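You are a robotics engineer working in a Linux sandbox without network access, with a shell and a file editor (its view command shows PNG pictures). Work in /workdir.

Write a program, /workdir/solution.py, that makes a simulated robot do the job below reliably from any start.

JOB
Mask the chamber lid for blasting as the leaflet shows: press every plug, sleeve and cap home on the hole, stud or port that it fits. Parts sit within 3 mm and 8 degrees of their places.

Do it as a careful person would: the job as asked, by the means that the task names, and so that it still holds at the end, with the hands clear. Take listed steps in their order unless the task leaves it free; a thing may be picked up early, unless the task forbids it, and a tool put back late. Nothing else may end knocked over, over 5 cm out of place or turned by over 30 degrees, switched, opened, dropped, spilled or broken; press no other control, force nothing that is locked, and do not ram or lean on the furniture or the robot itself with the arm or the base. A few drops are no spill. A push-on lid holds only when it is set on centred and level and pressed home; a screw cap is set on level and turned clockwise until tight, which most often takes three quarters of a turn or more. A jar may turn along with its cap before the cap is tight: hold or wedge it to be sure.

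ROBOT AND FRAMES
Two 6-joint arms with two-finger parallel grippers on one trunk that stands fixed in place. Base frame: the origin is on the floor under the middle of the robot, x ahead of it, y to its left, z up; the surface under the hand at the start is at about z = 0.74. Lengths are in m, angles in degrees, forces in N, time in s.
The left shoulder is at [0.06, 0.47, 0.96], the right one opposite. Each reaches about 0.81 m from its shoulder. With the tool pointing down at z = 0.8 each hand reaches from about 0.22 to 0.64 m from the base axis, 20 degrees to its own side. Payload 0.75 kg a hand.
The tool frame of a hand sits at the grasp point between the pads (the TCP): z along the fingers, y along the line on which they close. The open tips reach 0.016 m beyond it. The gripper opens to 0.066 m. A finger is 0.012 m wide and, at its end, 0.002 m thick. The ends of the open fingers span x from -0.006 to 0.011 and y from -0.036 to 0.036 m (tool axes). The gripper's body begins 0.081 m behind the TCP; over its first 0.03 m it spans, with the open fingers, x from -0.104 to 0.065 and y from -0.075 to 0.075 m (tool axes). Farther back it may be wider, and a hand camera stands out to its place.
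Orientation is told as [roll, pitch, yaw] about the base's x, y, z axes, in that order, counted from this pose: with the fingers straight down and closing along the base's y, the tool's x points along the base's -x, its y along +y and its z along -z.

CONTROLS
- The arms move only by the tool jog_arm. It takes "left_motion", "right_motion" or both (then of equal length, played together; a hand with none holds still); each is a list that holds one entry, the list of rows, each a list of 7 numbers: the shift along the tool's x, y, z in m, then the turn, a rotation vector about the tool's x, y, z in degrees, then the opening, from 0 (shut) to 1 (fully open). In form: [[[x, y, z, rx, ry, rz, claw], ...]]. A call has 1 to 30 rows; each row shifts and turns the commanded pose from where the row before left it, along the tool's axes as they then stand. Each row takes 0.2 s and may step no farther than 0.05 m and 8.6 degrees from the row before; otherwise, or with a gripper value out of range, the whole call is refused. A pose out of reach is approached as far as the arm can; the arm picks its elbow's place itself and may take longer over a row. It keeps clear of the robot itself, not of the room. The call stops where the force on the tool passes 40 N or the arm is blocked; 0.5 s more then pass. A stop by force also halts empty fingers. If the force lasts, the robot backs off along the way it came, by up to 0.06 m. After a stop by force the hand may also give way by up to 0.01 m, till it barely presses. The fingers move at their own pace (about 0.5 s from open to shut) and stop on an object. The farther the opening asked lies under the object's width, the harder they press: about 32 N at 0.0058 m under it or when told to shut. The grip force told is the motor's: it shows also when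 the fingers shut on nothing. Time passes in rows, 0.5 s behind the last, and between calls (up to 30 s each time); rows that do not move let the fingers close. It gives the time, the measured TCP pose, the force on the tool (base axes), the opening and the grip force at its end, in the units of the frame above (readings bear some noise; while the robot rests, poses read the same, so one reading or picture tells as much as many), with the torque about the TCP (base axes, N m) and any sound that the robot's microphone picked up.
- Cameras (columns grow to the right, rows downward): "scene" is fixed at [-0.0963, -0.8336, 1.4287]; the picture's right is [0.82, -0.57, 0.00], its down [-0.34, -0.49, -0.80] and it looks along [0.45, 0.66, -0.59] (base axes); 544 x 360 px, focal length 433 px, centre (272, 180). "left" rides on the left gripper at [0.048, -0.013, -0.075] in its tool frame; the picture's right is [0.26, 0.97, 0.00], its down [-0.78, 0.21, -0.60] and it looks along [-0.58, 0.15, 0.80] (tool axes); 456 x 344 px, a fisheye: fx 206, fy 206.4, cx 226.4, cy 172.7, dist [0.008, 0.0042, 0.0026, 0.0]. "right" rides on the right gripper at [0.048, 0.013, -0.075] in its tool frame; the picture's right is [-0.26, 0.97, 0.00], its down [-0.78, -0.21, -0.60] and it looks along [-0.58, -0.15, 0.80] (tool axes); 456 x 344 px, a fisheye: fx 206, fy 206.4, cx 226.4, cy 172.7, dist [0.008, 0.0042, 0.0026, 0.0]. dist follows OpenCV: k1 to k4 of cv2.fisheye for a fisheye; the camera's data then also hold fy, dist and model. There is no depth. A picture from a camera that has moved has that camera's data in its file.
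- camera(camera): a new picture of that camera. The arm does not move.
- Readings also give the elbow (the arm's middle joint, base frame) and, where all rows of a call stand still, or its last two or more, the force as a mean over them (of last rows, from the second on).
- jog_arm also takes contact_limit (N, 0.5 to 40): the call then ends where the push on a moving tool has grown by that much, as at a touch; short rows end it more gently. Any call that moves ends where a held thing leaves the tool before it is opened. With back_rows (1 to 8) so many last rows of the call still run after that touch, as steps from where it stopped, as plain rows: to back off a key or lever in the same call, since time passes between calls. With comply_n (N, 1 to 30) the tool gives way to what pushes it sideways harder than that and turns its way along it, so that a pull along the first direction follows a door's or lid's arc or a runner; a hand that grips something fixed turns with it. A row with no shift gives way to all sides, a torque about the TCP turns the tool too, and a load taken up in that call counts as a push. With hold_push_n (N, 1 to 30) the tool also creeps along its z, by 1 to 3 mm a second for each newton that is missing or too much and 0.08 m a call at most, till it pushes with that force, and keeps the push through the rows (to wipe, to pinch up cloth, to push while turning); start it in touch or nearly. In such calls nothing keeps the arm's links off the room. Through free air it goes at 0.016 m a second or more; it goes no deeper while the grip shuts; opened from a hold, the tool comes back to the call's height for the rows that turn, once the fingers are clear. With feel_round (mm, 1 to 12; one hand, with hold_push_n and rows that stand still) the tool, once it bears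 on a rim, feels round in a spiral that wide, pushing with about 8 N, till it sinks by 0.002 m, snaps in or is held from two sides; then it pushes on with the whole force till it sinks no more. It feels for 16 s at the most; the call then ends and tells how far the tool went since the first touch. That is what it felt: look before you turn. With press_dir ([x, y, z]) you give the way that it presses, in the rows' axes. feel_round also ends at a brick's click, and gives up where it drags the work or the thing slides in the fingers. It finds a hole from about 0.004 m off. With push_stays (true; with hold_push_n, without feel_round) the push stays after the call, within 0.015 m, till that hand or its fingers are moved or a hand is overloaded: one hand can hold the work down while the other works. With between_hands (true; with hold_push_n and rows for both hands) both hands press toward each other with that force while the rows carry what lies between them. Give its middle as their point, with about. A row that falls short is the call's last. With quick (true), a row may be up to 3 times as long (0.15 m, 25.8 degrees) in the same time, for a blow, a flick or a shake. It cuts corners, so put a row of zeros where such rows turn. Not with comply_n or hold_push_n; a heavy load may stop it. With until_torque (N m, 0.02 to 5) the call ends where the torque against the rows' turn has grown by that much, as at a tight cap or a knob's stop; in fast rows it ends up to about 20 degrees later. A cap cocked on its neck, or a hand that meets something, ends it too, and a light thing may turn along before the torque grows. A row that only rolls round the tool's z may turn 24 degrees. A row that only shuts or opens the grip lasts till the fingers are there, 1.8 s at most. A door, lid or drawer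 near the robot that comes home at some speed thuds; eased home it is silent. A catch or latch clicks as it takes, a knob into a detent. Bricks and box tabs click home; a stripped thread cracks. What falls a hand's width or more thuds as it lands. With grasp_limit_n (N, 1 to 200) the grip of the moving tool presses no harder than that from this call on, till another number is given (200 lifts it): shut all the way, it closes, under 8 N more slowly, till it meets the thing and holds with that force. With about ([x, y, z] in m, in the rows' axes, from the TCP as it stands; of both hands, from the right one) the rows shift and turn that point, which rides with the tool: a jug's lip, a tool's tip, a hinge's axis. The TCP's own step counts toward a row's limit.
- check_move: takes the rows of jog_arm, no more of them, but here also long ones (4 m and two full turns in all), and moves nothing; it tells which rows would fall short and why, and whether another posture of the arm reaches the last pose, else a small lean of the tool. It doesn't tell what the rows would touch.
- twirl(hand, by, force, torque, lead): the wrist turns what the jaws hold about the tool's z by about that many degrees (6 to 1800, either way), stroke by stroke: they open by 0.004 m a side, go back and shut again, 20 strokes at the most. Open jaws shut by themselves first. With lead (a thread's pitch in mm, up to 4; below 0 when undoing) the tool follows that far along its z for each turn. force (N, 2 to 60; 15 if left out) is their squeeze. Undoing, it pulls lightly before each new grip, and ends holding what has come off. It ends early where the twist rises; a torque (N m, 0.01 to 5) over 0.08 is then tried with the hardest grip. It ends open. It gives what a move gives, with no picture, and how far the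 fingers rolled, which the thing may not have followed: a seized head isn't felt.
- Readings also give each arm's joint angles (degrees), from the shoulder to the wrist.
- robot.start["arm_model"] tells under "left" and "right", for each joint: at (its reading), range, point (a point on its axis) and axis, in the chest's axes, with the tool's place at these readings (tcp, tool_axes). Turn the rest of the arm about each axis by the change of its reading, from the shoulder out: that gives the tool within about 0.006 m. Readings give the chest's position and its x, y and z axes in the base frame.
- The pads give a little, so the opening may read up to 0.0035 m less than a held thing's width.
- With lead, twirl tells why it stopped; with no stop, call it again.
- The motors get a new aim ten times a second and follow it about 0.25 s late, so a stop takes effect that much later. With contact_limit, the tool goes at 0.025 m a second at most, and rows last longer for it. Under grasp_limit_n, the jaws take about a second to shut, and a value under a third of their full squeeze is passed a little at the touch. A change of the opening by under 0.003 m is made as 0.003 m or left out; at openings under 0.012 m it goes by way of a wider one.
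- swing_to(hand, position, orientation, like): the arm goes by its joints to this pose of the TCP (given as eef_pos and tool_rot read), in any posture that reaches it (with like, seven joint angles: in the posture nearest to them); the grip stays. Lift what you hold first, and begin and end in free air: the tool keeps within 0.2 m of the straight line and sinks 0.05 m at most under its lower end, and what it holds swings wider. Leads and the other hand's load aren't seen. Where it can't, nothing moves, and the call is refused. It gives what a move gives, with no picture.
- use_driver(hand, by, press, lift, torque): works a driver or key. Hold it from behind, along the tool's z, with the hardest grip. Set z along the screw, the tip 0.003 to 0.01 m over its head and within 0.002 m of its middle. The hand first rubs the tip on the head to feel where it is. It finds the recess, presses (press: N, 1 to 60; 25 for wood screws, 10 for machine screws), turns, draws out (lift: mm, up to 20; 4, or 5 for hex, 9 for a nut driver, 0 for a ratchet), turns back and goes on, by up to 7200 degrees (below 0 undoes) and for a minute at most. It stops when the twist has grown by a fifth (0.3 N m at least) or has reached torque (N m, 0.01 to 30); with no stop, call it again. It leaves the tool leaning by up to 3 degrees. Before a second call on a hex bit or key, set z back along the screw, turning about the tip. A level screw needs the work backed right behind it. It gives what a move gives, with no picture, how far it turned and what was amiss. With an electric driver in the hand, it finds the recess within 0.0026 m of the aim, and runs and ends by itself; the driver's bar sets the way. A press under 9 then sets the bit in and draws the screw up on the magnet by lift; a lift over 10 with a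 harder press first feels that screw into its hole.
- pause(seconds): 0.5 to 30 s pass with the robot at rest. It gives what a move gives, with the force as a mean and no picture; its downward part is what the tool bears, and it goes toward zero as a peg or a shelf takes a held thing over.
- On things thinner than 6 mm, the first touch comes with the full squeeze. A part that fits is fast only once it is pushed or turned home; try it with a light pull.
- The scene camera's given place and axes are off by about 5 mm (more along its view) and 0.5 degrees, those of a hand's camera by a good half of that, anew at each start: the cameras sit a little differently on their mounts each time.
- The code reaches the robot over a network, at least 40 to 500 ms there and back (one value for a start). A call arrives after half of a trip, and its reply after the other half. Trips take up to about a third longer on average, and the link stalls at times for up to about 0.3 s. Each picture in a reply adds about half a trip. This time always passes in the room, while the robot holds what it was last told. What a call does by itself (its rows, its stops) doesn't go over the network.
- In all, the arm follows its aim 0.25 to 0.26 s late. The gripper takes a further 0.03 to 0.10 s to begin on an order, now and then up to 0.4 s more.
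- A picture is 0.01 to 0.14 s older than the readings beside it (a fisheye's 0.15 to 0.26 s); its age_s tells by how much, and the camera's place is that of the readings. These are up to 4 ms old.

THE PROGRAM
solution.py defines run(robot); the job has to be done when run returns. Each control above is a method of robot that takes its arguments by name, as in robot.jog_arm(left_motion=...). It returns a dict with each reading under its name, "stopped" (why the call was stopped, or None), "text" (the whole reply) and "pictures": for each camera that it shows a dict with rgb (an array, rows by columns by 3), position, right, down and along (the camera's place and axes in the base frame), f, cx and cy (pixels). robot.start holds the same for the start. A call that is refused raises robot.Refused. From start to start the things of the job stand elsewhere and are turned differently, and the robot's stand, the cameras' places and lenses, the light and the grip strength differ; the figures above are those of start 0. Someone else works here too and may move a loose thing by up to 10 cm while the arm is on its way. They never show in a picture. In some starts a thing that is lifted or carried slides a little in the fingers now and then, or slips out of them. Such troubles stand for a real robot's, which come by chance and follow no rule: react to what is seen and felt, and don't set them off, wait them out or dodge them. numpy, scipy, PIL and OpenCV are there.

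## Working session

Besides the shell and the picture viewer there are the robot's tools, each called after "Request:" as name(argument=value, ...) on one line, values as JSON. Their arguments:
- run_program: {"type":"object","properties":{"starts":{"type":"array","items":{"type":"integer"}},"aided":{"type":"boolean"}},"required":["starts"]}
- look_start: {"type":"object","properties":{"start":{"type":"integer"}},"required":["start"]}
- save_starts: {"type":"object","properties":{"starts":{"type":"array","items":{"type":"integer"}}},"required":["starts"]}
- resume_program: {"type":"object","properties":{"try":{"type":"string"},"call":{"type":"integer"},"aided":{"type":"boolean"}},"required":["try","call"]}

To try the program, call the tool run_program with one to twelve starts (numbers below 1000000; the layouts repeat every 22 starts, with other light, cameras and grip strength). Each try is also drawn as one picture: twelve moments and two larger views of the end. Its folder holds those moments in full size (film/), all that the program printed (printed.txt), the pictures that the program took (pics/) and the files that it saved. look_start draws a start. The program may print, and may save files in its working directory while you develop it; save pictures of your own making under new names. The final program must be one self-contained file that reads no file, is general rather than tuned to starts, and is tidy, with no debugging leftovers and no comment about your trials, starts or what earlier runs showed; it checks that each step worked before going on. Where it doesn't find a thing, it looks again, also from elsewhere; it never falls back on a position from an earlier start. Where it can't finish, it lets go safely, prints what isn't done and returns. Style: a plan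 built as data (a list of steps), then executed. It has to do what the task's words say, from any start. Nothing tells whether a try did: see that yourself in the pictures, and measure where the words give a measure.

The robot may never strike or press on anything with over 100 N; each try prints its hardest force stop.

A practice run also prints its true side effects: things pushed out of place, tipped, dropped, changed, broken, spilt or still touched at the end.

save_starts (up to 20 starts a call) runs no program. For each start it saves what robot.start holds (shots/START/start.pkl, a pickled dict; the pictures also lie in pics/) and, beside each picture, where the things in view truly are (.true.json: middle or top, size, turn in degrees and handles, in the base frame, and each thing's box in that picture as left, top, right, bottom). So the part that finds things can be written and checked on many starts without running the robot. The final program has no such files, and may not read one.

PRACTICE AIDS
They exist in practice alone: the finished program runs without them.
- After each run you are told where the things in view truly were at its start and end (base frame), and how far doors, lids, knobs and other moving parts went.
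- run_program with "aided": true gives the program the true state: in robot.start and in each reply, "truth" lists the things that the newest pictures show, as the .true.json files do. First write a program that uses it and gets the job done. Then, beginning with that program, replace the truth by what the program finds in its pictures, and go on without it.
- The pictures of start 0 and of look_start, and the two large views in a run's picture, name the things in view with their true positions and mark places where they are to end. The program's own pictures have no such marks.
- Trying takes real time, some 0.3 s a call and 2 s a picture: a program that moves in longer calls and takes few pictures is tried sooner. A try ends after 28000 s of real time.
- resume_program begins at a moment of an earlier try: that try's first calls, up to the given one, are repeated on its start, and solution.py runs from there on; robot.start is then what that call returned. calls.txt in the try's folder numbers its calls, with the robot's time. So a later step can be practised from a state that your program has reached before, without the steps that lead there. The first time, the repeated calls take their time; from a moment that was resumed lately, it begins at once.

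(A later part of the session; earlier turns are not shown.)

```bash
cd /workdir && ls -la . src && wc -l src/*.py
```

```text
.:
total 140
drwxr-xr-x  9 agent agent  4096 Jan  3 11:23 .
drwxr-xr-x 22 root  root   4096 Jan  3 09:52 ..
-rw-r--r--  1 agent agent  1037 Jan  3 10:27 an4.py
-rw-r--r--  1 agent agent   484 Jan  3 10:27 an5.py
-rw-r--r--  1 agent agent  2252 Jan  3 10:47 dev.py
-rw-r--r--  1 agent agent   766 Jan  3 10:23 ex2.py
-rw-r--r--  1 agent agent  1740 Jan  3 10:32 ex3.py
-rw-r--r--  1 agent agent  1629 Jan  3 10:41 ex4.py
-rw-r--r--  1 agent agent   529 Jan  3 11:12 ex5.py
-rw-r--r--  1 agent agent  3670 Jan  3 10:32 exbase.py
drwxr-xr-x  2 agent agent  4096 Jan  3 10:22 old
drwxr-xr-x  2 agent agent  4096 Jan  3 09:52 pics
drwxr-xr-x 19 agent agent  4096 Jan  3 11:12 runs
drwxr-xr-x 28 agent agent  4096 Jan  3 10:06 shots
-rw-r--r--  1 agent agent 31161 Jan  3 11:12 solution.py
drwxr-xr-x  2 agent agent  4096 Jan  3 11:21 src
drwxr-xr-x  3 agent agent  4096 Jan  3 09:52 start0
-rw-r--r--  1 agent agent   996 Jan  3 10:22 t1.py
-rw-r--r--  1 agent agent  3115 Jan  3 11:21 t2.py
-rw-r--r--  1 agent agent   311 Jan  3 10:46 t3.py
-rw-r--r--  1 agent agent   356 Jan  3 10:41 t4.py
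-rw-r--r--  1 agent agent   993 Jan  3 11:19 t5.py
-rw-r--r--  1 agent agent   541 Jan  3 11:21 t6.py
-rw-r--r--  1 agent agent  3475 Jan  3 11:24 t7.py
drwxr-xr-x  2 agent agent  4096 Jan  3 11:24 tmp
-rw-r--r--  1 agent agent  1727 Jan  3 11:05 tools.py

src:
total 72
drwxr-xr-x 2 agent agent 4096 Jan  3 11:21 .
drwxr-xr-x 9 agent agent 4096 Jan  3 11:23 ..
-rw-r--r-- 1 agent agent 4900 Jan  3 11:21 10_geometry.py
-rw-r--r-- 1 agent agent 5292 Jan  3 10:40 20_picture.py
-rw-r--r-- 1 agent agent 6192 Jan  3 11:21 25_parts.py
-rw-r--r-- 1 agent agent 9148 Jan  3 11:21 30_lid.py
-rw-r--r-- 1 agent agent 5871 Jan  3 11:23 38_space.py
-rw-r--r-- 1 agent agent 9162 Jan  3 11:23 40_arm.py
-rw-r--r-- 1 agent agent 5161 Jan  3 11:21 50_planner.py
  144 src/10_geometry.py
  103 src/20_picture.py
  128 src/25_parts.py
  187 src/30_lid.py
  120 src/38_space.py
  182 src/40_arm.py
  105 src/50_planner.py
  969 total
```

```bash
cd /workdir && cat src/10_geometry.py src/20_picture.py src/25_parts.py
```

```text
"""Masks the chamber lid: plugs, sleeves and caps are found, turned upright and pressed home."""
import functools
import itertools
from dataclasses import dataclass, field

import cv2
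import numpy as np
from scipy.sparse.csgraph import dijkstra
from scipy.spatial.transform import Rotation

MM = 0.001
DEG = np.pi / 180
EX, EY, EZ = np.eye(3)


# ---------------------------------------------------------------- rigid geometry

def unit(v):
    v = np.asarray(v, float)
    return v / (np.linalg.norm(v, axis=-1, keepdims=True) + 1e-12)


def rot(vector):
    """Rotation matrix of a rotation vector."""
    return cv2.Rodrigues(np.asarray(vector, float))[0]


def rotvec(matrix):
    return Rotation.from_matrix(matrix).as_rotvec()


def frame(rotation=None, position=None):
    T = np.eye(4)
    if rotation is not None:
        T[:3, :3] = rotation
    if position is not None:
        T[:3, 3] = position
    return T


def spun(axis, angles):
    """Frames turned about an axis, one for each angle."""
    cross = np.zeros((4, 4))
    cross[:3, :3] = np.cross(np.eye(3), axis)
    angles = np.asarray(angles, float)[..., None, None]
    return np.eye(4) + np.sin(angles) * cross + (1 - np.cos(angles)) * (cross @ cross)


def inverse(T):
    return np.linalg.inv(T)


def apply(T, points):
    return np.asarray(points, float) @ T[:3, :3].T + T[:3, 3]


def shifted(T, offset):
    moved = np.array(T)
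    moved[..., :3, 3] += offset
    return moved


def twist(x):
    """Frame of six numbers: a rotation vector and a shift."""
    return frame(rot(x[:3]), x[3:6])


def untwist(T):
    return np.r_[rotvec(T[:3, :3]), T[:3, 3]]


def angle_between(a, b):
    return float(np.arccos(np.clip(unit(a) @ unit(b), -1, 1)))


def turn_onto(a, b):
    """The least rotation that takes direction a to direction b."""
    return rot(unit(np.cross(a, b)) * angle_between(a, b))


def heading(angle):
    return np.array([np.cos(angle), np.sin(angle), 0.0])


def circle(radius, count, z=0.0):
    a = np.arange(count) * 2 * np.pi / count
    return np.stack([radius * np.cos(a), radius * np.sin(a), np.full(count, z)], 1)


# ---------------------------------------------------------------- arm kinematics
# Joints: waist, shoulder, elbow, forearm roll, wrist pitch, wrist roll, all in the right arm's sense.

SIDES = ("left", "right")
TOOL_DOWN = frame(np.diag([-1.0, 1.0, -1.0]))
SHOULDER = {"left": np.array([0.06, 0.47, 0.96]), "right": np.array([0.06, -0.47, 0.96])}
JOINT_SENSE = {"left": np.array([-1, 1, 1, -1, 1, -1]), "right": np.ones(6)}
JOINT_AXES = np.array([EZ, EY, EY, EZ, EY, EZ])
UPPER_ARM, FOREARM, HAND_LENGTH = np.array([0.05955, 0.0, 0.3]), 0.3, 0.1998
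LINKS = [frame(None, link) for link in (0, UPPER_ARM, 0, FOREARM * EZ, 0, HAND_LENGTH * EZ)]


def chain(side, q):
    """The frame at the end of each link, from the shoulder to the tool."""
    frames = [frame(None, SHOULDER[side])]
    for k, (axis, link) in enumerate(zip(JOINT_AXES, LINKS)):
        frames.append(frames[-1] @ spun(axis, q[..., k]) @ link)
    return frames


def forward(side, q):
    return chain(side, q)[-1]


def jacobian(side, q, point=(0, 0, 0)):
    """Rows: the shift of a point given in the tool's frame, then the tool's turn, for each joint's turn."""
    frames = np.array(chain(side, q))
    axes = np.einsum("kij,kj->ki", frames[:-1, :3, :3], JOINT_AXES)
    return np.vstack([np.cross(axes, apply(frames[-1], point) - frames[:-1, :3, 3]).T, axes.T])


def joints_for(side, T):
    """Elbow-up joint angles for tool frames; NaN where one is out of reach."""
    x, y, z = np.moveaxis(T[..., :3, 3] - HAND_LENGTH * T[..., :3, 2] - SHOULDER[side], -1, 0)
    upper, crank = np.linalg.norm(UPPER_ARM), np.arctan2(UPPER_ARM[0], UPPER_ARM[2])
    cosine = (x * x + y * y + z * z - upper ** 2 - FOREARM ** 2) / (2 * upper * FOREARM)
    bend = np.arccos(np.where(abs(cosine) < 1, cosine, np.nan))
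    waist = np.arctan2(y, x)
    lift = np.arctan2(np.hypot(x, y), z) - np.arctan2(FOREARM * np.sin(bend), upper + FOREARM * cosine)
    M = spun(EY, -lift - bend) @ spun(EZ, -waist) @ T
    return np.stack([waist, lift - crank, bend + crank, np.arctan2(M[..., 1, 2], M[..., 0, 2]),
                     np.arccos(np.clip(M[..., 2, 2], -1, 1)), np.arctan2(M[..., 2, 1], -M[..., 2, 0])], -1)


def gravity_torque(side, q):
    """Roughly what each joint carries of the arm's own weight (N m)."""
    frames = np.array(chain(side, q))
    axes, points = np.einsum("kij,kj->ki", frames[:-1, :3, :3], JOINT_AXES), frames[:, :3, 3]
    masses = ((0.4 * points[1] + 0.6 * points[2], 0.8, 2), ((points[2] + points[4]) / 2, 0.7, 3),
              (apply(frames[-1], -0.11 * EZ), 0.9, 6))
    torque = np.zeros(6)
    for centre, mass, carriers in masses:
        moments = np.cross(centre - points[:carriers], -9.8 * mass * EZ)
        torque[:carriers] += (axes[:carriers] * moments).sum(1)
    return torque


# ---------------------------------------------------------------- pictures

CAMERA_MOUNT = {
    "left": frame(Rotation.from_matrix([[0.2556, -0.7757, -0.5771], [0.9668, 0.2049, 0.1528],
                                        [0.0, -0.597, 0.8023]]).as_matrix(), [0.048, -0.0125, -0.075]),
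    "right": frame(Rotation.from_matrix([[-0.2556, -0.7757, -0.5771], [0.9668, -0.2049, -0.1528],
                                         [0.0, -0.597, 0.8023]]).as_matrix(), [0.048, 0.0125, -0.075]),
}
FISHEYE_RIM = 222


class Picture:
    """A picture with its lens; `pose` is the camera's frame in the base frame as best known."""

    def __init__(self, data):
        self.rgb = np.ascontiguousarray(data["rgb"])
        axes = np.array([data["right"], data["down"], data["along"]]).T
        self.pose = frame(Rotation.from_matrix(axes).as_matrix(), data["position"])
        self.focal = np.array([data["f"], data.get("fy", data["f"])])
        self.centre = np.array([data["cx"], data["cy"]]) - 0.5
        self.dist = data["dist"] if data.get("model") == "fisheye" else None
        self.smooth = cv2.GaussianBlur(self.rgb.astype(np.float32), (0, 0), 0.6)
        self.sharp = self.rgb.astype(np.float32)
        self.scores = {}
        self.hidden = np.zeros(self.rgb.shape[:2], np.uint8)
        if self.dist is not None:
            rows, columns = np.indices(self.hidden.shape)
            self.hidden[np.hypot(columns - self.centre[0], rows - self.centre[1]) > FISHEYE_RIM] = 1

    def _stretch(self, angle):
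        k, square = self.dist, angle * angle
        return 1 + square * (k[0] + square * (k[1] + square * (k[2] + square * k[3])))

    def pixel(self, points):
        """Pixels of points in the camera's frame."""
        if self.dist is None:
            return points[..., :2] / np.maximum(points[..., 2:], 1e-6) * self.focal + self.centre
        radius = np.hypot(points[..., 0], points[..., 1]) + 1e-12
        angle = np.arctan2(radius, points[..., 2])
        return points[..., :2] * (angle * self._stretch(angle) / radius)[..., None] * self.focal + self.centre

    def project(self, points):
        """Pixels of points in the base frame."""
        return self.pixel(apply(inverse(self.pose), points))

    def ray(self, pixels):
        """Directions, in the base frame, in which these pixels look."""
        flat = (np.asarray(pixels, float) - self.centre) / self.focal
        radius = np.linalg.norm(flat, axis=-1, keepdims=True) + 1e-12
        angle = np.arctan(radius)
        if self.dist is not None:
            for _ in range(8):
                angle = radius / self._stretch(angle)
        return np.concatenate([flat * np.sin(angle) / radius, np.cos(angle)], -1) @ self.pose[:3, :3].T

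    def on_level(self, pixels, z):
        """Where these pixels' rays meet the height z."""
        rays = self.ray(pixels)
        return self.pose[:3, 3] + rays * (z - self.pose[2, 3]) / np.minimum(rays[..., 2:], -1e-3)

    def shows(self, pixels):
        """Whether these pixels lie in the picture and clear of the hand."""
        height, width = self.hidden.shape
        u, v = np.round(np.clip(pixels, -1, 9999)).astype(int).T
        inside = (u >= 3) & (u < width - 3) & (v >= 3) & (v < height - 3)
        return inside & (self.hidden[np.clip(v, 0, height - 1), np.clip(u, 0, width - 1)] == 0)

    def sample(self, image, pixels):
        pixels = pixels.astype(np.float32)
        return cv2.remap(image, pixels[..., 0], pixels[..., 1], cv2.INTER_LINEAR)

    def score(self, colour):
        if colour not in self.scores:
            self.scores[colour] = colour_score(self.smooth, colour).astype(np.float32)
        return self.scores[colour]

    def hide_dark(self):
        """Marks the black hand and arms as hidden."""
        dark = cv2.morphologyEx((self.smooth.max(2) < 48).astype(np.uint8), cv2.MORPH_OPEN, np.ones((3, 3)))
        _, labels, stats, _ = cv2.connectedComponentsWithStats(dark)
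        self.hidden |= cv2.dilate(dark & (stats[labels, cv2.CC_STAT_AREA] > 1500), np.ones((7, 7)))


def find_edges(picture, image, pixels, normals, reach, least):
    """Looks along each normal for the steepest fall of `image`; gives the offsets and which are sound."""
    steps = np.arange(-reach - 1.5, reach + 1.51, 0.5)
    line = (pixels[:, None] + steps[None, :, None] * normals[:, None]).astype(np.float32)
    profile = cv2.remap(image, line[..., 0], line[..., 1], cv2.INTER_CUBIC)
    fall, steps = profile[:, :-4] - profile[:, 4:], steps[2:-2]
    best = 1 + (fall * np.exp(-0.5 * (steps / reach) ** 2))[:, 1:-1].argmax(1)
    before, peak, after = (fall[np.arange(len(best)), best + k] for k in (-1, 0, 1))
    offsets = steps[best] + 0.5 * np.clip(0.5 * (before - after) / np.minimum(before - 2 * peak + after, -1e-6), -1, 1)
    sound = (peak > least) & (peak >= before) & (peak >= after)
    return offsets, sound & picture.shows(pixels + offsets[:, None] * normals)


def edge_slopes(picture, T, points, normals):
    """How far each point's pixel moves along its normal for a small twist of the frame T (in the camera's)."""
    base = picture.pixel(apply(T, points))
    return np.stack([((picture.pixel(apply(T @ twist(1e-5 * e), points)) - base) * normals).sum(1) / 1e-5
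                     for e in np.eye(6)], 1)


# ---------------------------------------------------------------- the parts
# A part's frame: z up as it sits on the lid, origin where the mouth of its seat then lies.

def turned(*rings):
    """Corner points of a convex body of revolution, given as (height, radius) in mm."""
    return np.vstack([circle(radius * MM, 40, z * MM) for z, radius in rings])


def boxed(*layers):
    """Corner points of a convex stack of rectangles, given as (height, half x, half y) in mm."""
    return np.array([[sx * x, sy * y, z] for z, x, y in layers for sx in (1, -1) for sy in (1, -1)]) * MM


def plug(tip, stem, flange, head):
    return [turned((-11, tip), (-6, stem), (0, stem)), turned((0, flange), (2.8, flange)),
            turned((2.8, head), (18.2, head), (18.9, head - 0.7))]


def cup(radius, height):
    return [turned((0, radius), (height - 0.7, radius), (height, radius - 0.7))]


@dataclass(eq=False)
class Kind:
    """A kind of part. The pads take its last piece at the height `hold`.

    `rests` are the turns (degrees about x and y) in which it can lie. It meets its seat `entry` above home
    and finds its way in from `play` to the side.
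    """
    name: str
    colour: str
    pieces: list
    hold: float
    rests: tuple
    entry: float
    play: float
    round: bool = True

    def __post_init__(self):
        self.points = np.vstack(self.pieces)
        self.middle = (self.points.min(0) + self.points.max(0)) / 2
        self.half = self.points.max(0) - self.middle

    def resting(self, rest, yaw, place):
        """The part's frame as it lies in this way with its middle over a place on a level top."""
        T = spun(EZ, yaw) @ spun(EX, rest[0] * DEG) @ spun(EY, rest[1] * DEG)
        return shifted(T, place - np.r_[apply(T, self.middle)[:2], apply(T, self.points)[:, 2].min()])


SMALL_PLUG = Kind("small plug", "green", plug(1.75, 3.0, 7.45, 6.05), 11 * MM, ((0, 95.5), (0, 180)), 11 * MM, 1.8 * MM)
LARGE_PLUG = Kind("large plug", "blue", plug(3.8, 5.1, 9.5, 8.05), 11 * MM, ((0, 95.5), (0, 180)), 11 * MM, 2.0 * MM)
SLEEVE = Kind("sleeve", "white", cup(7.05, 26), 17 * MM, ((0, 90), (0, 0)), 22 * MM, 2.2 * MM)
SLOT_PLUG = Kind("slot plug", "orange", [boxed((-9.2, 4.9, 16.9), (-7, 5.6, 18), (0, 5.6, 18)),
                                         boxed((0, 9.6, 21.8), (2.8, 9.6, 21.8)),
                                         boxed((2.8, 5.2, 12.9), (16.7, 5.2, 12.9))],
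                 10.5 * MM, ((0, 106), (0, 59), (0, 0), (0, 180), (65, 0), (123, 0)), 9 * MM, 1.5 * MM, round=False)
WIDE_CAP = Kind("wide cap", "red", cup(23.5, 14), 7 * MM, ((0, 0), (0, 90)), 10 * MM, 2.0 * MM)
NARROW_CAP = Kind("narrow cap", "yellow", cup(18.5, 14), 7 * MM, ((0, 0), (0, 90)), 10 * MM, 2.0 * MM)
KINDS = (SMALL_PLUG, LARGE_PLUG, SLEEVE, SLOT_PLUG, WIDE_CAP, NARROW_CAP)


def hull_edges(flat):
    """Indices of a convex hull's corners in their order, and the outward normals of the edges from them."""
    order = cv2.convexHull(flat.astype(np.float32), returnPoints=False).ravel()
    along = np.roll(flat[order], -1, 0) - flat[order]
    return order, unit(along[:, ::-1] * [1, -1])


def outline(pieces, T, spacing=1.0 * MM):
    """Points of the silhouette of convex pieces whose frame in the camera's is T, and the way out at each."""
    aimed = frame(turn_onto(T[:3, 3], EZ)) @ T

    def flatten(points):
        seen = apply(aimed, points)
        return seen[:, :2] / seen[:, 2:] * aimed[2, 3]

    hulls = [(piece, flat, *hull_edges(flat)) for piece, flat in ((p, flatten(p)) for p in pieces)]
    points, ways = [], []
    for piece, flat, order, normals in hulls:
        loop = np.r_[order, order[0]]
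        length = np.r_[0, np.cumsum(np.linalg.norm(np.diff(flat[loop], axis=0), axis=1))]
        at = np.arange(spacing / 2, length[-1], spacing)
        own = np.stack([np.interp(at, length, piece[loop, k]) for k in range(3)], 1)
        edge, before, after = (np.searchsorted(length, (at + d) % length[-1]) - 1 for d in (0, -spacing, spacing))
        keep = (normals[before] * normals[after]).sum(1) > 0.5
        probe = flatten(own) + 0.5 * spacing * normals[edge]
        for other, other_flat, other_order, other_normals in hulls:
            if other is not piece:
                depth = ((probe[:, None] - other_flat[other_order]) * other_normals).sum(2).max(1)
                keep &= depth > 0.3 * spacing
        points.append(own[keep])
        ways.append(np.c_[normals[edge], np.zeros(len(at))][keep] @ aimed[:3, :3])
    return np.vstack(points), np.vstack(ways)


def colour_score(rgb, colour):
    """From 0 to 1: how much these pixels have the colour of that kind of part."""
    r, g, b = np.moveaxis(rgb, -1, 0)
    top = rgb.max(-1) + 12

    def ramp(value, low, high):
        return np.clip((value - low) / (high - low), 0, 1)

    if colour == "green":
        return ramp((g - np.maximum(r, b)) / top, 0.04, 0.3)
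    if colour == "blue":
        return ramp((b - g) / top, 0.27, 0.47)
    if colour == "white":
        return ramp(rgb.min(-1) / top, 0.55, 0.75) * ramp(top, 70, 110)
    warm, hue = ramp((r - b) / top, 0.1, 0.5), (g - b) / np.maximum(r - b, 10)
    low, high = {"red": (-1, 0.14), "orange": (0.14, 0.66), "yellow": (0.66, 2)}[colour]
    return warm * ramp(hue, low - 0.04, low + 0.04) * ramp(-hue, -high - 0.04, -high + 0.04)


def part_edges(picture, colour, pixels, normals, reach):
    """Offsets along the normals at which the part's colour gives way to another, and which are sound."""
    offsets, sound = find_edges(picture, 100 * picture.score(colour), pixels, normals, reach, 25)
    steps = np.arange(-2.5, 2.51, 0.25)
    line = pixels[:, None] + (offsets[:, None] + steps)[..., None] * normals[:, None]
    profile = picture.sample(picture.sharp, line)
    inner, outer = profile[:, :2].mean(1), profile[:, -2:].mean(1)
    contrast = inner - outer
    share = ((profile - outer[:, None]) * contrast[:, None]).sum(2) / ((contrast ** 2).sum(1)[:, None] + 1e-9)
    crossing = steps[0] + 0.25 * (np.clip(2 * share - 0.5, 0, 1).sum(1) - 0.5)
    sound &= picture.sample(picture.smooth, line[:, -2:]).max(2).mean(1) > 26
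    return offsets + crossing, sound & (abs(crossing) < 1.2)
```

```bash
cd /workdir && cat src/30_lid.py src/38_space.py
```

```text
# ---------------------------------------------------------------- the lid
# The lid's frame: origin in the middle of its top, x away from the robot, y along its length, z up.

BENCH_Z = 0.74
LID_HEIGHT = 0.036
LID_HALF, LID_CORNER = np.array([0.07, 0.12]), 0.015
PORT_SLANT = 28 * DEG
EDGE_NOISE, EDGE_BLOOM = 0.5, 0.35


@dataclass(eq=False)
class Seat:
    """A hole, stud or port. `mouth` (z outward) is given in the lid's frame; a part is home `sink` below it.

    `rings` are the circles that show on it: their radius, and 1 where the bright side is inside.
    """
    name: str
    kind: Kind
    mouth: np.ndarray
    rings: tuple = ()
    sink: float = 0.0
    filled: bool = False

    def __post_init__(self):
        self.home = self.mouth @ frame(None, -self.sink * EZ)


def lid_seats():
    hands = (("left", 1), ("right", -1))
    seats = [Seat(f"{row} {hand} corner hole", SMALL_PLUG, frame(None, [x, s * 0.104, 0]), ((3.55 * MM, -1),))
             for row, x in (("rear", 0.054), ("front", -0.054)) for hand, s in hands]
    seats += [Seat(f"{hand} front hole", LARGE_PLUG, frame(None, [-0.048, s * 0.052, 0]), ((5.9 * MM, -1),))
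              for hand, s in (("middle", 0), *hands)]
    seats += [Seat(f"{hand} stud", SLEEVE, frame(None, [-0.008, s * 0.056, 0.022]), sink=0.022) for hand, s in hands]
    seats += [Seat("slot", SLOT_PLUG, frame(None, [-0.008, 0, 0.012]))]
    seats += [Seat(f"{hand} upright port", WIDE_CAP, frame(None, [0.038, s * 0.036, 0.0305]),
                   ((12 * MM, -1), (20 * MM, 1)), WIDE_CAP.entry) for hand, s in hands]
    seats += [Seat(f"{hand} slanted port", NARROW_CAP, frame(rot(-s * PORT_SLANT * EX), [0.006, s * 0.111, 0.0356]),
                   ((8 * MM, -1), (15 * MM, 1)), NARROW_CAP.entry) for hand, s in hands]
    return seats


def lid_edges(seats):
    """Points on the lid's visible edges, with the way from bright to dark and the face's normal."""
    points, outward = [], []
    inner = LID_HALF - LID_CORNER
    for s in (1, -1):
        points += [[s * LID_HALF[0], y, 0] for y in np.linspace(-inner[1], inner[1], 36)]
        points += [[x, s * LID_HALF[1], 0] for x in np.linspace(-inner[0], inner[0], 20)]
        outward += [s * EX] * 36 + [s * EY] * 20
    for way in circle(1, 24):
        if abs(way[:2]).min() > 0.1:
            points.append(np.r_[np.sign(way[:2]) * inner, 0] + LID_CORNER * way)
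            outward.append(way)
    faces = [EZ] * len(points)
    for seat in seats:
        for radius, sense in () if seat.filled else seat.rings:
            ways = circle(1, 10 if radius < 0.007 else 16) @ seat.mouth[:3, :3].T
            points += list(seat.mouth[:3, 3] + radius * ways)
            outward += list(sense * ways)
            faces += [seat.mouth[:3, 2]] * len(ways)
    return np.array(points), np.array(outward), np.array(faces)


def paleness(picture):
    """Near 1 on white and grey, near -1 on the blue mat, 0 on the rest."""
    rgb = picture.smooth
    top, bottom = rgb.max(2), rgb.min(2)
    blue = np.clip(((rgb[..., 2] - rgb[..., 0]) / (rgb[..., 2] + 10) - 0.12) / 0.15, 0, 1)
    lit = (1 - np.clip((75 - top) / 25, 0, 1) * (1 - blue)) * (top > 35) * (picture.hidden == 0)
    grey = np.clip((bottom / (top + 1) - 0.55) / 0.15, 0, 1)
    return (lit * ((1 - blue) * grey - blue)).astype(np.float32)


def spot_lid(pictures, middle, half, turn=0.0, turns=24 * DEG, cell=0.004):
    """Searches the bench for a pale plate of the lid's size; gives its frame and a score of up to 2."""
    z = BENCH_Z + LID_HEIGHT
    axes = [m + np.arange(-h - 0.16, h + 0.16, cell) for m, h in zip(middle, half)]
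    grid = np.stack([*np.meshgrid(*axes, indexing="ij"), np.full((len(axes[0]), len(axes[1])), z)], -1)
    view = sum(p.sample(paleness(p), p.project(grid)) for p in pictures) / len(pictures)
    allowed = (abs(grid[..., :2] - middle[:2]) <= half).all(-1)
    span = np.arange(-int(0.17 / cell), int(0.17 / cell) + 1) * cell
    patch = np.stack(np.meshgrid(span, span, indexing="ij"), -1)
    found = []
    for angle in turn + np.arange(-turns, turns + 1e-6, 2 * DEG):
        gap = (abs(patch @ rot(angle * EZ)[:2, :2]) - LID_HALF).max(-1)
        plate, border = gap < 0, (gap > 0.004) & (gap < 0.028)
        kernel = (plate / plate.sum() - border / border.sum()).astype(np.float32)
        score = cv2.filter2D(view, -1, kernel, borderType=cv2.BORDER_CONSTANT) * allowed
        at = np.unravel_index(score.argmax(), score.shape)
        found.append((frame(rot(angle * EZ), grid[at]), float(score[at])))
    return max(found, key=lambda item: item[1])


def fit_lid(picture, seats, guess, spread, reaches):
    """Fits the lid's edges in a picture, starting from `guess`, the lid's frame in the camera's.

    `spread` is the guess's covariance. Gives the frame, the information that the picture holds on it,
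    and the share of the visible edge points that agree.
    """
    points, outward, faces = lid_edges(seats)
    white = picture.smooth.min(2)
    prior = np.zeros((7, 7))
    prior[:6, :6], prior[6, 6] = np.linalg.inv(spread), 1 / 0.15 ** 2
    T, bloom = guess, EDGE_BLOOM
    for reach in reaches:
        pixels = picture.pixel(apply(T, points))
        along = picture.pixel(apply(T, points + 1e-4 * np.cross(faces, outward))) - pixels
        normals = unit(along[:, ::-1] * [-1, 1])
        facing = (unit(inverse(T)[:3, 3] - points) * faces).sum(1) > 0.12
        visible = facing & picture.shows(pixels)
        if reach > 6:
            visible &= (abs(points[:, :2]) > LID_HALF - LID_CORNER / 2).any(1) & (points[:, 2] == 0)
        offsets, sound = find_edges(picture, white, pixels, normals, reach, 18)
        use = sound & visible
        J = np.c_[edge_slopes(picture, T, points[use], normals[use]), np.ones(use.sum())]
        drift, step = np.r_[untwist(inverse(guess) @ T), bloom - EDGE_BLOOM], np.zeros(7)
        for scale in (reach, reach / 2, reach / 4, reach / 5, reach / 5):
            miss = offsets[use] - bloom - J @ step
            weights = 1 / (1 + (miss / max(scale, 0.4)) ** 2) ** 2 / max(EDGE_NOISE, reach / 3) ** 2
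            information = J.T @ (J * weights[:, None])
            step = np.linalg.solve(information + prior, J.T @ (weights * (offsets[use] - bloom)) - prior @ drift)
        T, bloom = T @ twist(step), bloom + step[6]
    information[6, 6] += prior[6, 6]
    information = information[:6, :6] - np.outer(information[:6, 6], information[6, :6]) / information[6, 6]
    return T, information, (abs(miss) < 0.8).sum() / max(visible.sum(), 60)


class Calibration:
    """The lid's place, and each arm's joint offsets and camera mount, fitted to the views of the lid."""

    ARM_SPREAD = np.r_[np.array([2.5, 1.5, 1.5, 5, 2, 2]) * DEG, [0.3 * DEG] * 3, [2.5 * MM] * 3]
    FLOOR = np.diag(np.r_[[0.08 * DEG] * 3, [0.25 * MM] * 3] ** 2)
    SLOT = {"left": 4, "right": 16}

    def __init__(self, lid):
        self.start = np.r_[rotvec(lid[:3, :3])[2], lid[:3, 3], np.zeros(24)]
        self.prior = np.diag(np.r_[5 * DEG, 0.02, 0.02, 0.004, self.ARM_SPREAD, self.ARM_SPREAD] ** -2.0)
        self.x = self.start.copy()
        self.covariance = np.linalg.inv(self.prior)
        self.views = []

    def lid(self, x=None):
        x = self.x if x is None else x
        return frame(rot(x[0] * EZ), x[1:4])

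    def offsets(self, side, x=None):
        return (self.x if x is None else x)[self.SLOT[side]:][:6]

    def mount(self, side, x=None):
        return CAMERA_MOUNT[side] @ twist((self.x if x is None else x)[self.SLOT[side] + 6:])

    def tool(self, side, q, x=None):
        """The tool's true frame at these joint readings."""
        return forward(side, q + self.offsets(side, x))

    def _lid_in_camera(self, side, q, x):
        return inverse(self.tool(side, q, x) @ self.mount(side, x)) @ self.lid(x)

    def _linearised(self, side, q):
        T = self._lid_in_camera(side, q, self.x)
        back, J = inverse(T), np.zeros((6, len(self.x)))
        for k in (*range(4), *range(self.SLOT[side], self.SLOT[side] + 12)):
            D = back @ self._lid_in_camera(side, q, self.x + 1e-6 * np.eye(len(self.x))[k])
            J[:, k] = np.array([D[2, 1], D[0, 2], D[1, 0], *D[:3, 3]]) / 1e-6
        return T, J

    def expect(self, side, q):
        """The lid's frame in the camera's at these joint readings, and its covariance."""
        T, J = self._linearised(side, q)
        return T, J @ self.covariance @ J.T + self.FLOOR

    def add(self, side, q, T, information):
        weight = np.linalg.inv(np.linalg.inv(information + np.eye(6)) + self.FLOOR)
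        self.views.append((side, q, T, weight))
        for _ in range(2):
            H, g = self.prior.copy(), self.prior @ (self.start - self.x)
            for side, q, T, weight in self.views:
                expected, J = self._linearised(side, q)
                miss = untwist(inverse(expected) @ T)
                weight = weight / (1 + (miss @ weight @ miss / 40) * (len(self.views) > 4))
                H += J.T @ weight @ J
                g += J.T @ weight @ miss
            self.covariance = np.linalg.inv(H)
            self.x = self.x + self.covariance @ g


# ---------------------------------------------------------------- room for the hand

PAD_MIDDLE, FINGER_TIP = 3.7 * MM, 15.7 * MM
FINGER = np.array([[15.7, -1.3, 8.7, 0, 2], [0, -6.3, 12, 1.2, 9], [-20, -14, 18.5, 2.7, 18],
                   [-48, -27, 28, 5, 27], [-72, -23, 23, 6, 31]]) * MM
HAND_BLOCKS = np.array([[[-72, -27, 27, -77, 0], [-100, -40, 27, -77, 0]],
                        [[-72, -27, 27, 0, 77], [-100, -40, 27, 0, 77]],
                        [[-71, 38, 63, -26, 26], [-93, 27, 63, -26, 26]],
                        [[-96, -107, -97, -25, 25], [-117, -114, -55, -25, 25]],
                        [[-117, -114, -40, -25, 25], [-136, -85, -40, -25, 25]],
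                        [[-100, -40, 22, -26, 26], [-160, -40, 22, -26, 26]],
                        [[-160, -28, 28, -28, 28], [-230, -28, 28, -28, 28]]]) * MM
FOREARM_BLOCKS = np.array([[[z, -28, 28, -28, 28], [z - 70, -28, 28, -28, 28]] for z in (0, -70, -140)]) * MM


def skin(block):
    """Points on the surface of a block that is given by its two ends, each as (z, x from, x to, y from, y to)."""
    steps = np.linspace(0, 1, 5)
    grid = np.array([p for p in itertools.product(steps, repeat=3) if 0 in p or 1 in p])
    z, x0, x1, y0, y1 = (block[0] + grid[:, 2:] * (block[1] - block[0])).T
    return np.stack([x0 + grid[:, 0] * (x1 - x0), y0 + grid[:, 1] * (y1 - y0), z], 1)


def finger_skins(opening):
    return np.array([(skin(FINGER[k:k + 2]) + opening / 2 * EY) * [1, sense, 1]
                     for k in range(len(FINGER) - 1) for sense in (1, -1)])


BODY_SKINS, FOREARM_SKINS = (np.array([skin(block) for block in blocks]) for blocks in (HAND_BLOCKS, FOREARM_BLOCKS))
HAND_MARGINS = np.r_[np.repeat([0.5, 1.5, 2.5, 3], 2), [4] * len(HAND_BLOCKS)] * MM


def box_distance(points, half, corner):
    """Signed distance to boxes whose upright edges are rounded by `corner`."""
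    over = abs(points) - half
    x, y, z = over[..., 0] + corner, over[..., 1] + corner, over[..., 2]
    flat = np.hypot(np.maximum(x, 0), np.maximum(y, 0)) + np.minimum(np.maximum(x, y), 0) - corner
    return np.hypot(np.maximum(flat, 0), np.maximum(z, 0)) + np.minimum(np.maximum(flat, z), 0)


def post(T, half_x, half_y, low, high, corner=0.0):
    """A solid along the z axis of T: its frame, half size and corner radius."""
    return T @ frame(None, (low + high) / 2 * EZ), np.array([half_x, half_y, (high - low) / 2]), corner


def pillar(T, radius, low, high):
    return post(T, radius, radius, low, high, radius)


def piece_solids(kind, T):
    return [post(T, *piece.max(0)[:2], piece[:, 2].min(), piece[:, 2].max(), piece[:, 0].max() * kind.round)
            for piece in kind.pieces]


def lid_solids(lid, seats):
    solids = [post(lid, *LID_HALF, -LID_HEIGHT, 0, LID_CORNER), post(lid, 0.062, 0.138, -LID_HEIGHT, -0.026)]
    for seat in seats:
        mouth = lid @ seat.mouth
        if seat.kind is SLEEVE:
            solids.append(pillar(mouth, 0.004, -seat.sink, 0))
        elif seat.kind is SLOT_PLUG:
            solids.append(post(mouth, 0.01, 0.022, -0.012, 0))
        elif seat.sink:
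            solids.append(pillar(mouth, seat.rings[-1][0], -0.045, 0))
        if seat.filled:
            solids += piece_solids(seat.kind, lid @ seat.home)
    return solids


class Space:
    """Solids that the arm keeps clear of."""

    def __init__(self, solids):
        poses, self.half, self.corner = (np.array(column) for column in zip(*solids))
        self.back = inverse(poses)

    def distance(self, points):
        """From each point to the nearest solid."""
        local = np.einsum("sij,...j->...si", self.back[:, :3, :3], points) + self.back[:, :3, 3]
        return box_distance(local, self.half, self.corner).min(-1)

    def gap(self, frames, skins, margins, enough):
        """For each frame, the least room beyond their margins that the skins have, up to `enough`."""
        least = np.full(len(frames), enough)
        if not len(frames):
            return least
        middles = skins.mean(1)
        reach = np.linalg.norm(skins - middles[:, None], axis=2).max(1) + margins + enough
        centres = middles @ frames[:, :3, :3].swapaxes(1, 2) + frames[:, None, :3, 3]
        low, high = centres.min((0, 1)), centres.max((0, 1))
        near = box_distance(self.back[:, :3] @ np.r_[(low + high) / 2, 1], self.half, self.corner)
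        for s in np.flatnonzero(near < np.linalg.norm(high - low) / 2 + reach.max()):
            f, k = np.nonzero(box_distance(apply(self.back[s], centres), self.half[s], self.corner[s]) < reach)
            local = self.back[s] @ frames[f]
            points = skins[k] @ local[:, :3, :3].swapaxes(1, 2) + local[:, None, :3, 3]
            np.minimum.at(least, f, box_distance(points, self.half[s], self.corner[s]).min(1) - margins[k])
        return least

    def arm_gap(self, side, q, opening, enough, load=None):
        """The room round the forearm, the hand and its load (a skin) at each of these true joint angles."""
        frames = chain(side, q)
        skins, margins = np.vstack([finger_skins(opening), BODY_SKINS]), HAND_MARGINS
        if load is not None:
            skins, margins = np.vstack([skins, load[None]]), np.r_[margins, 0]
        return np.minimum(self.gap(frames[-1], skins, margins, enough),
                          self.gap(frames[4], FOREARM_SKINS, np.full(len(FOREARM_SKINS), 6 * MM), enough))


LEAFLET_HALF, LEAFLET_LEAN = np.array([0.097, 0.21]), 26 * DEG
BAR_HEIGHT = 0.014
BARS_HALF = (np.array([0.016, 0.092]), np.array([0.017, 0.076]))
BENCH = post(np.eye(4), 2, 2, 0, BENCH_Z)


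def leaflet_solids(foot):
    """The leaning card and what lies behind it; `foot` is the middle of its ground plan."""
    face = foot @ frame(rot(LEAFLET_LEAN * EY), -LEAFLET_HALF[0] * EX)
    return [post(face @ frame(None, 0.09 * EX), 0.095, LEAFLET_HALF[1] + 0.008, 0, 0.305)]
```

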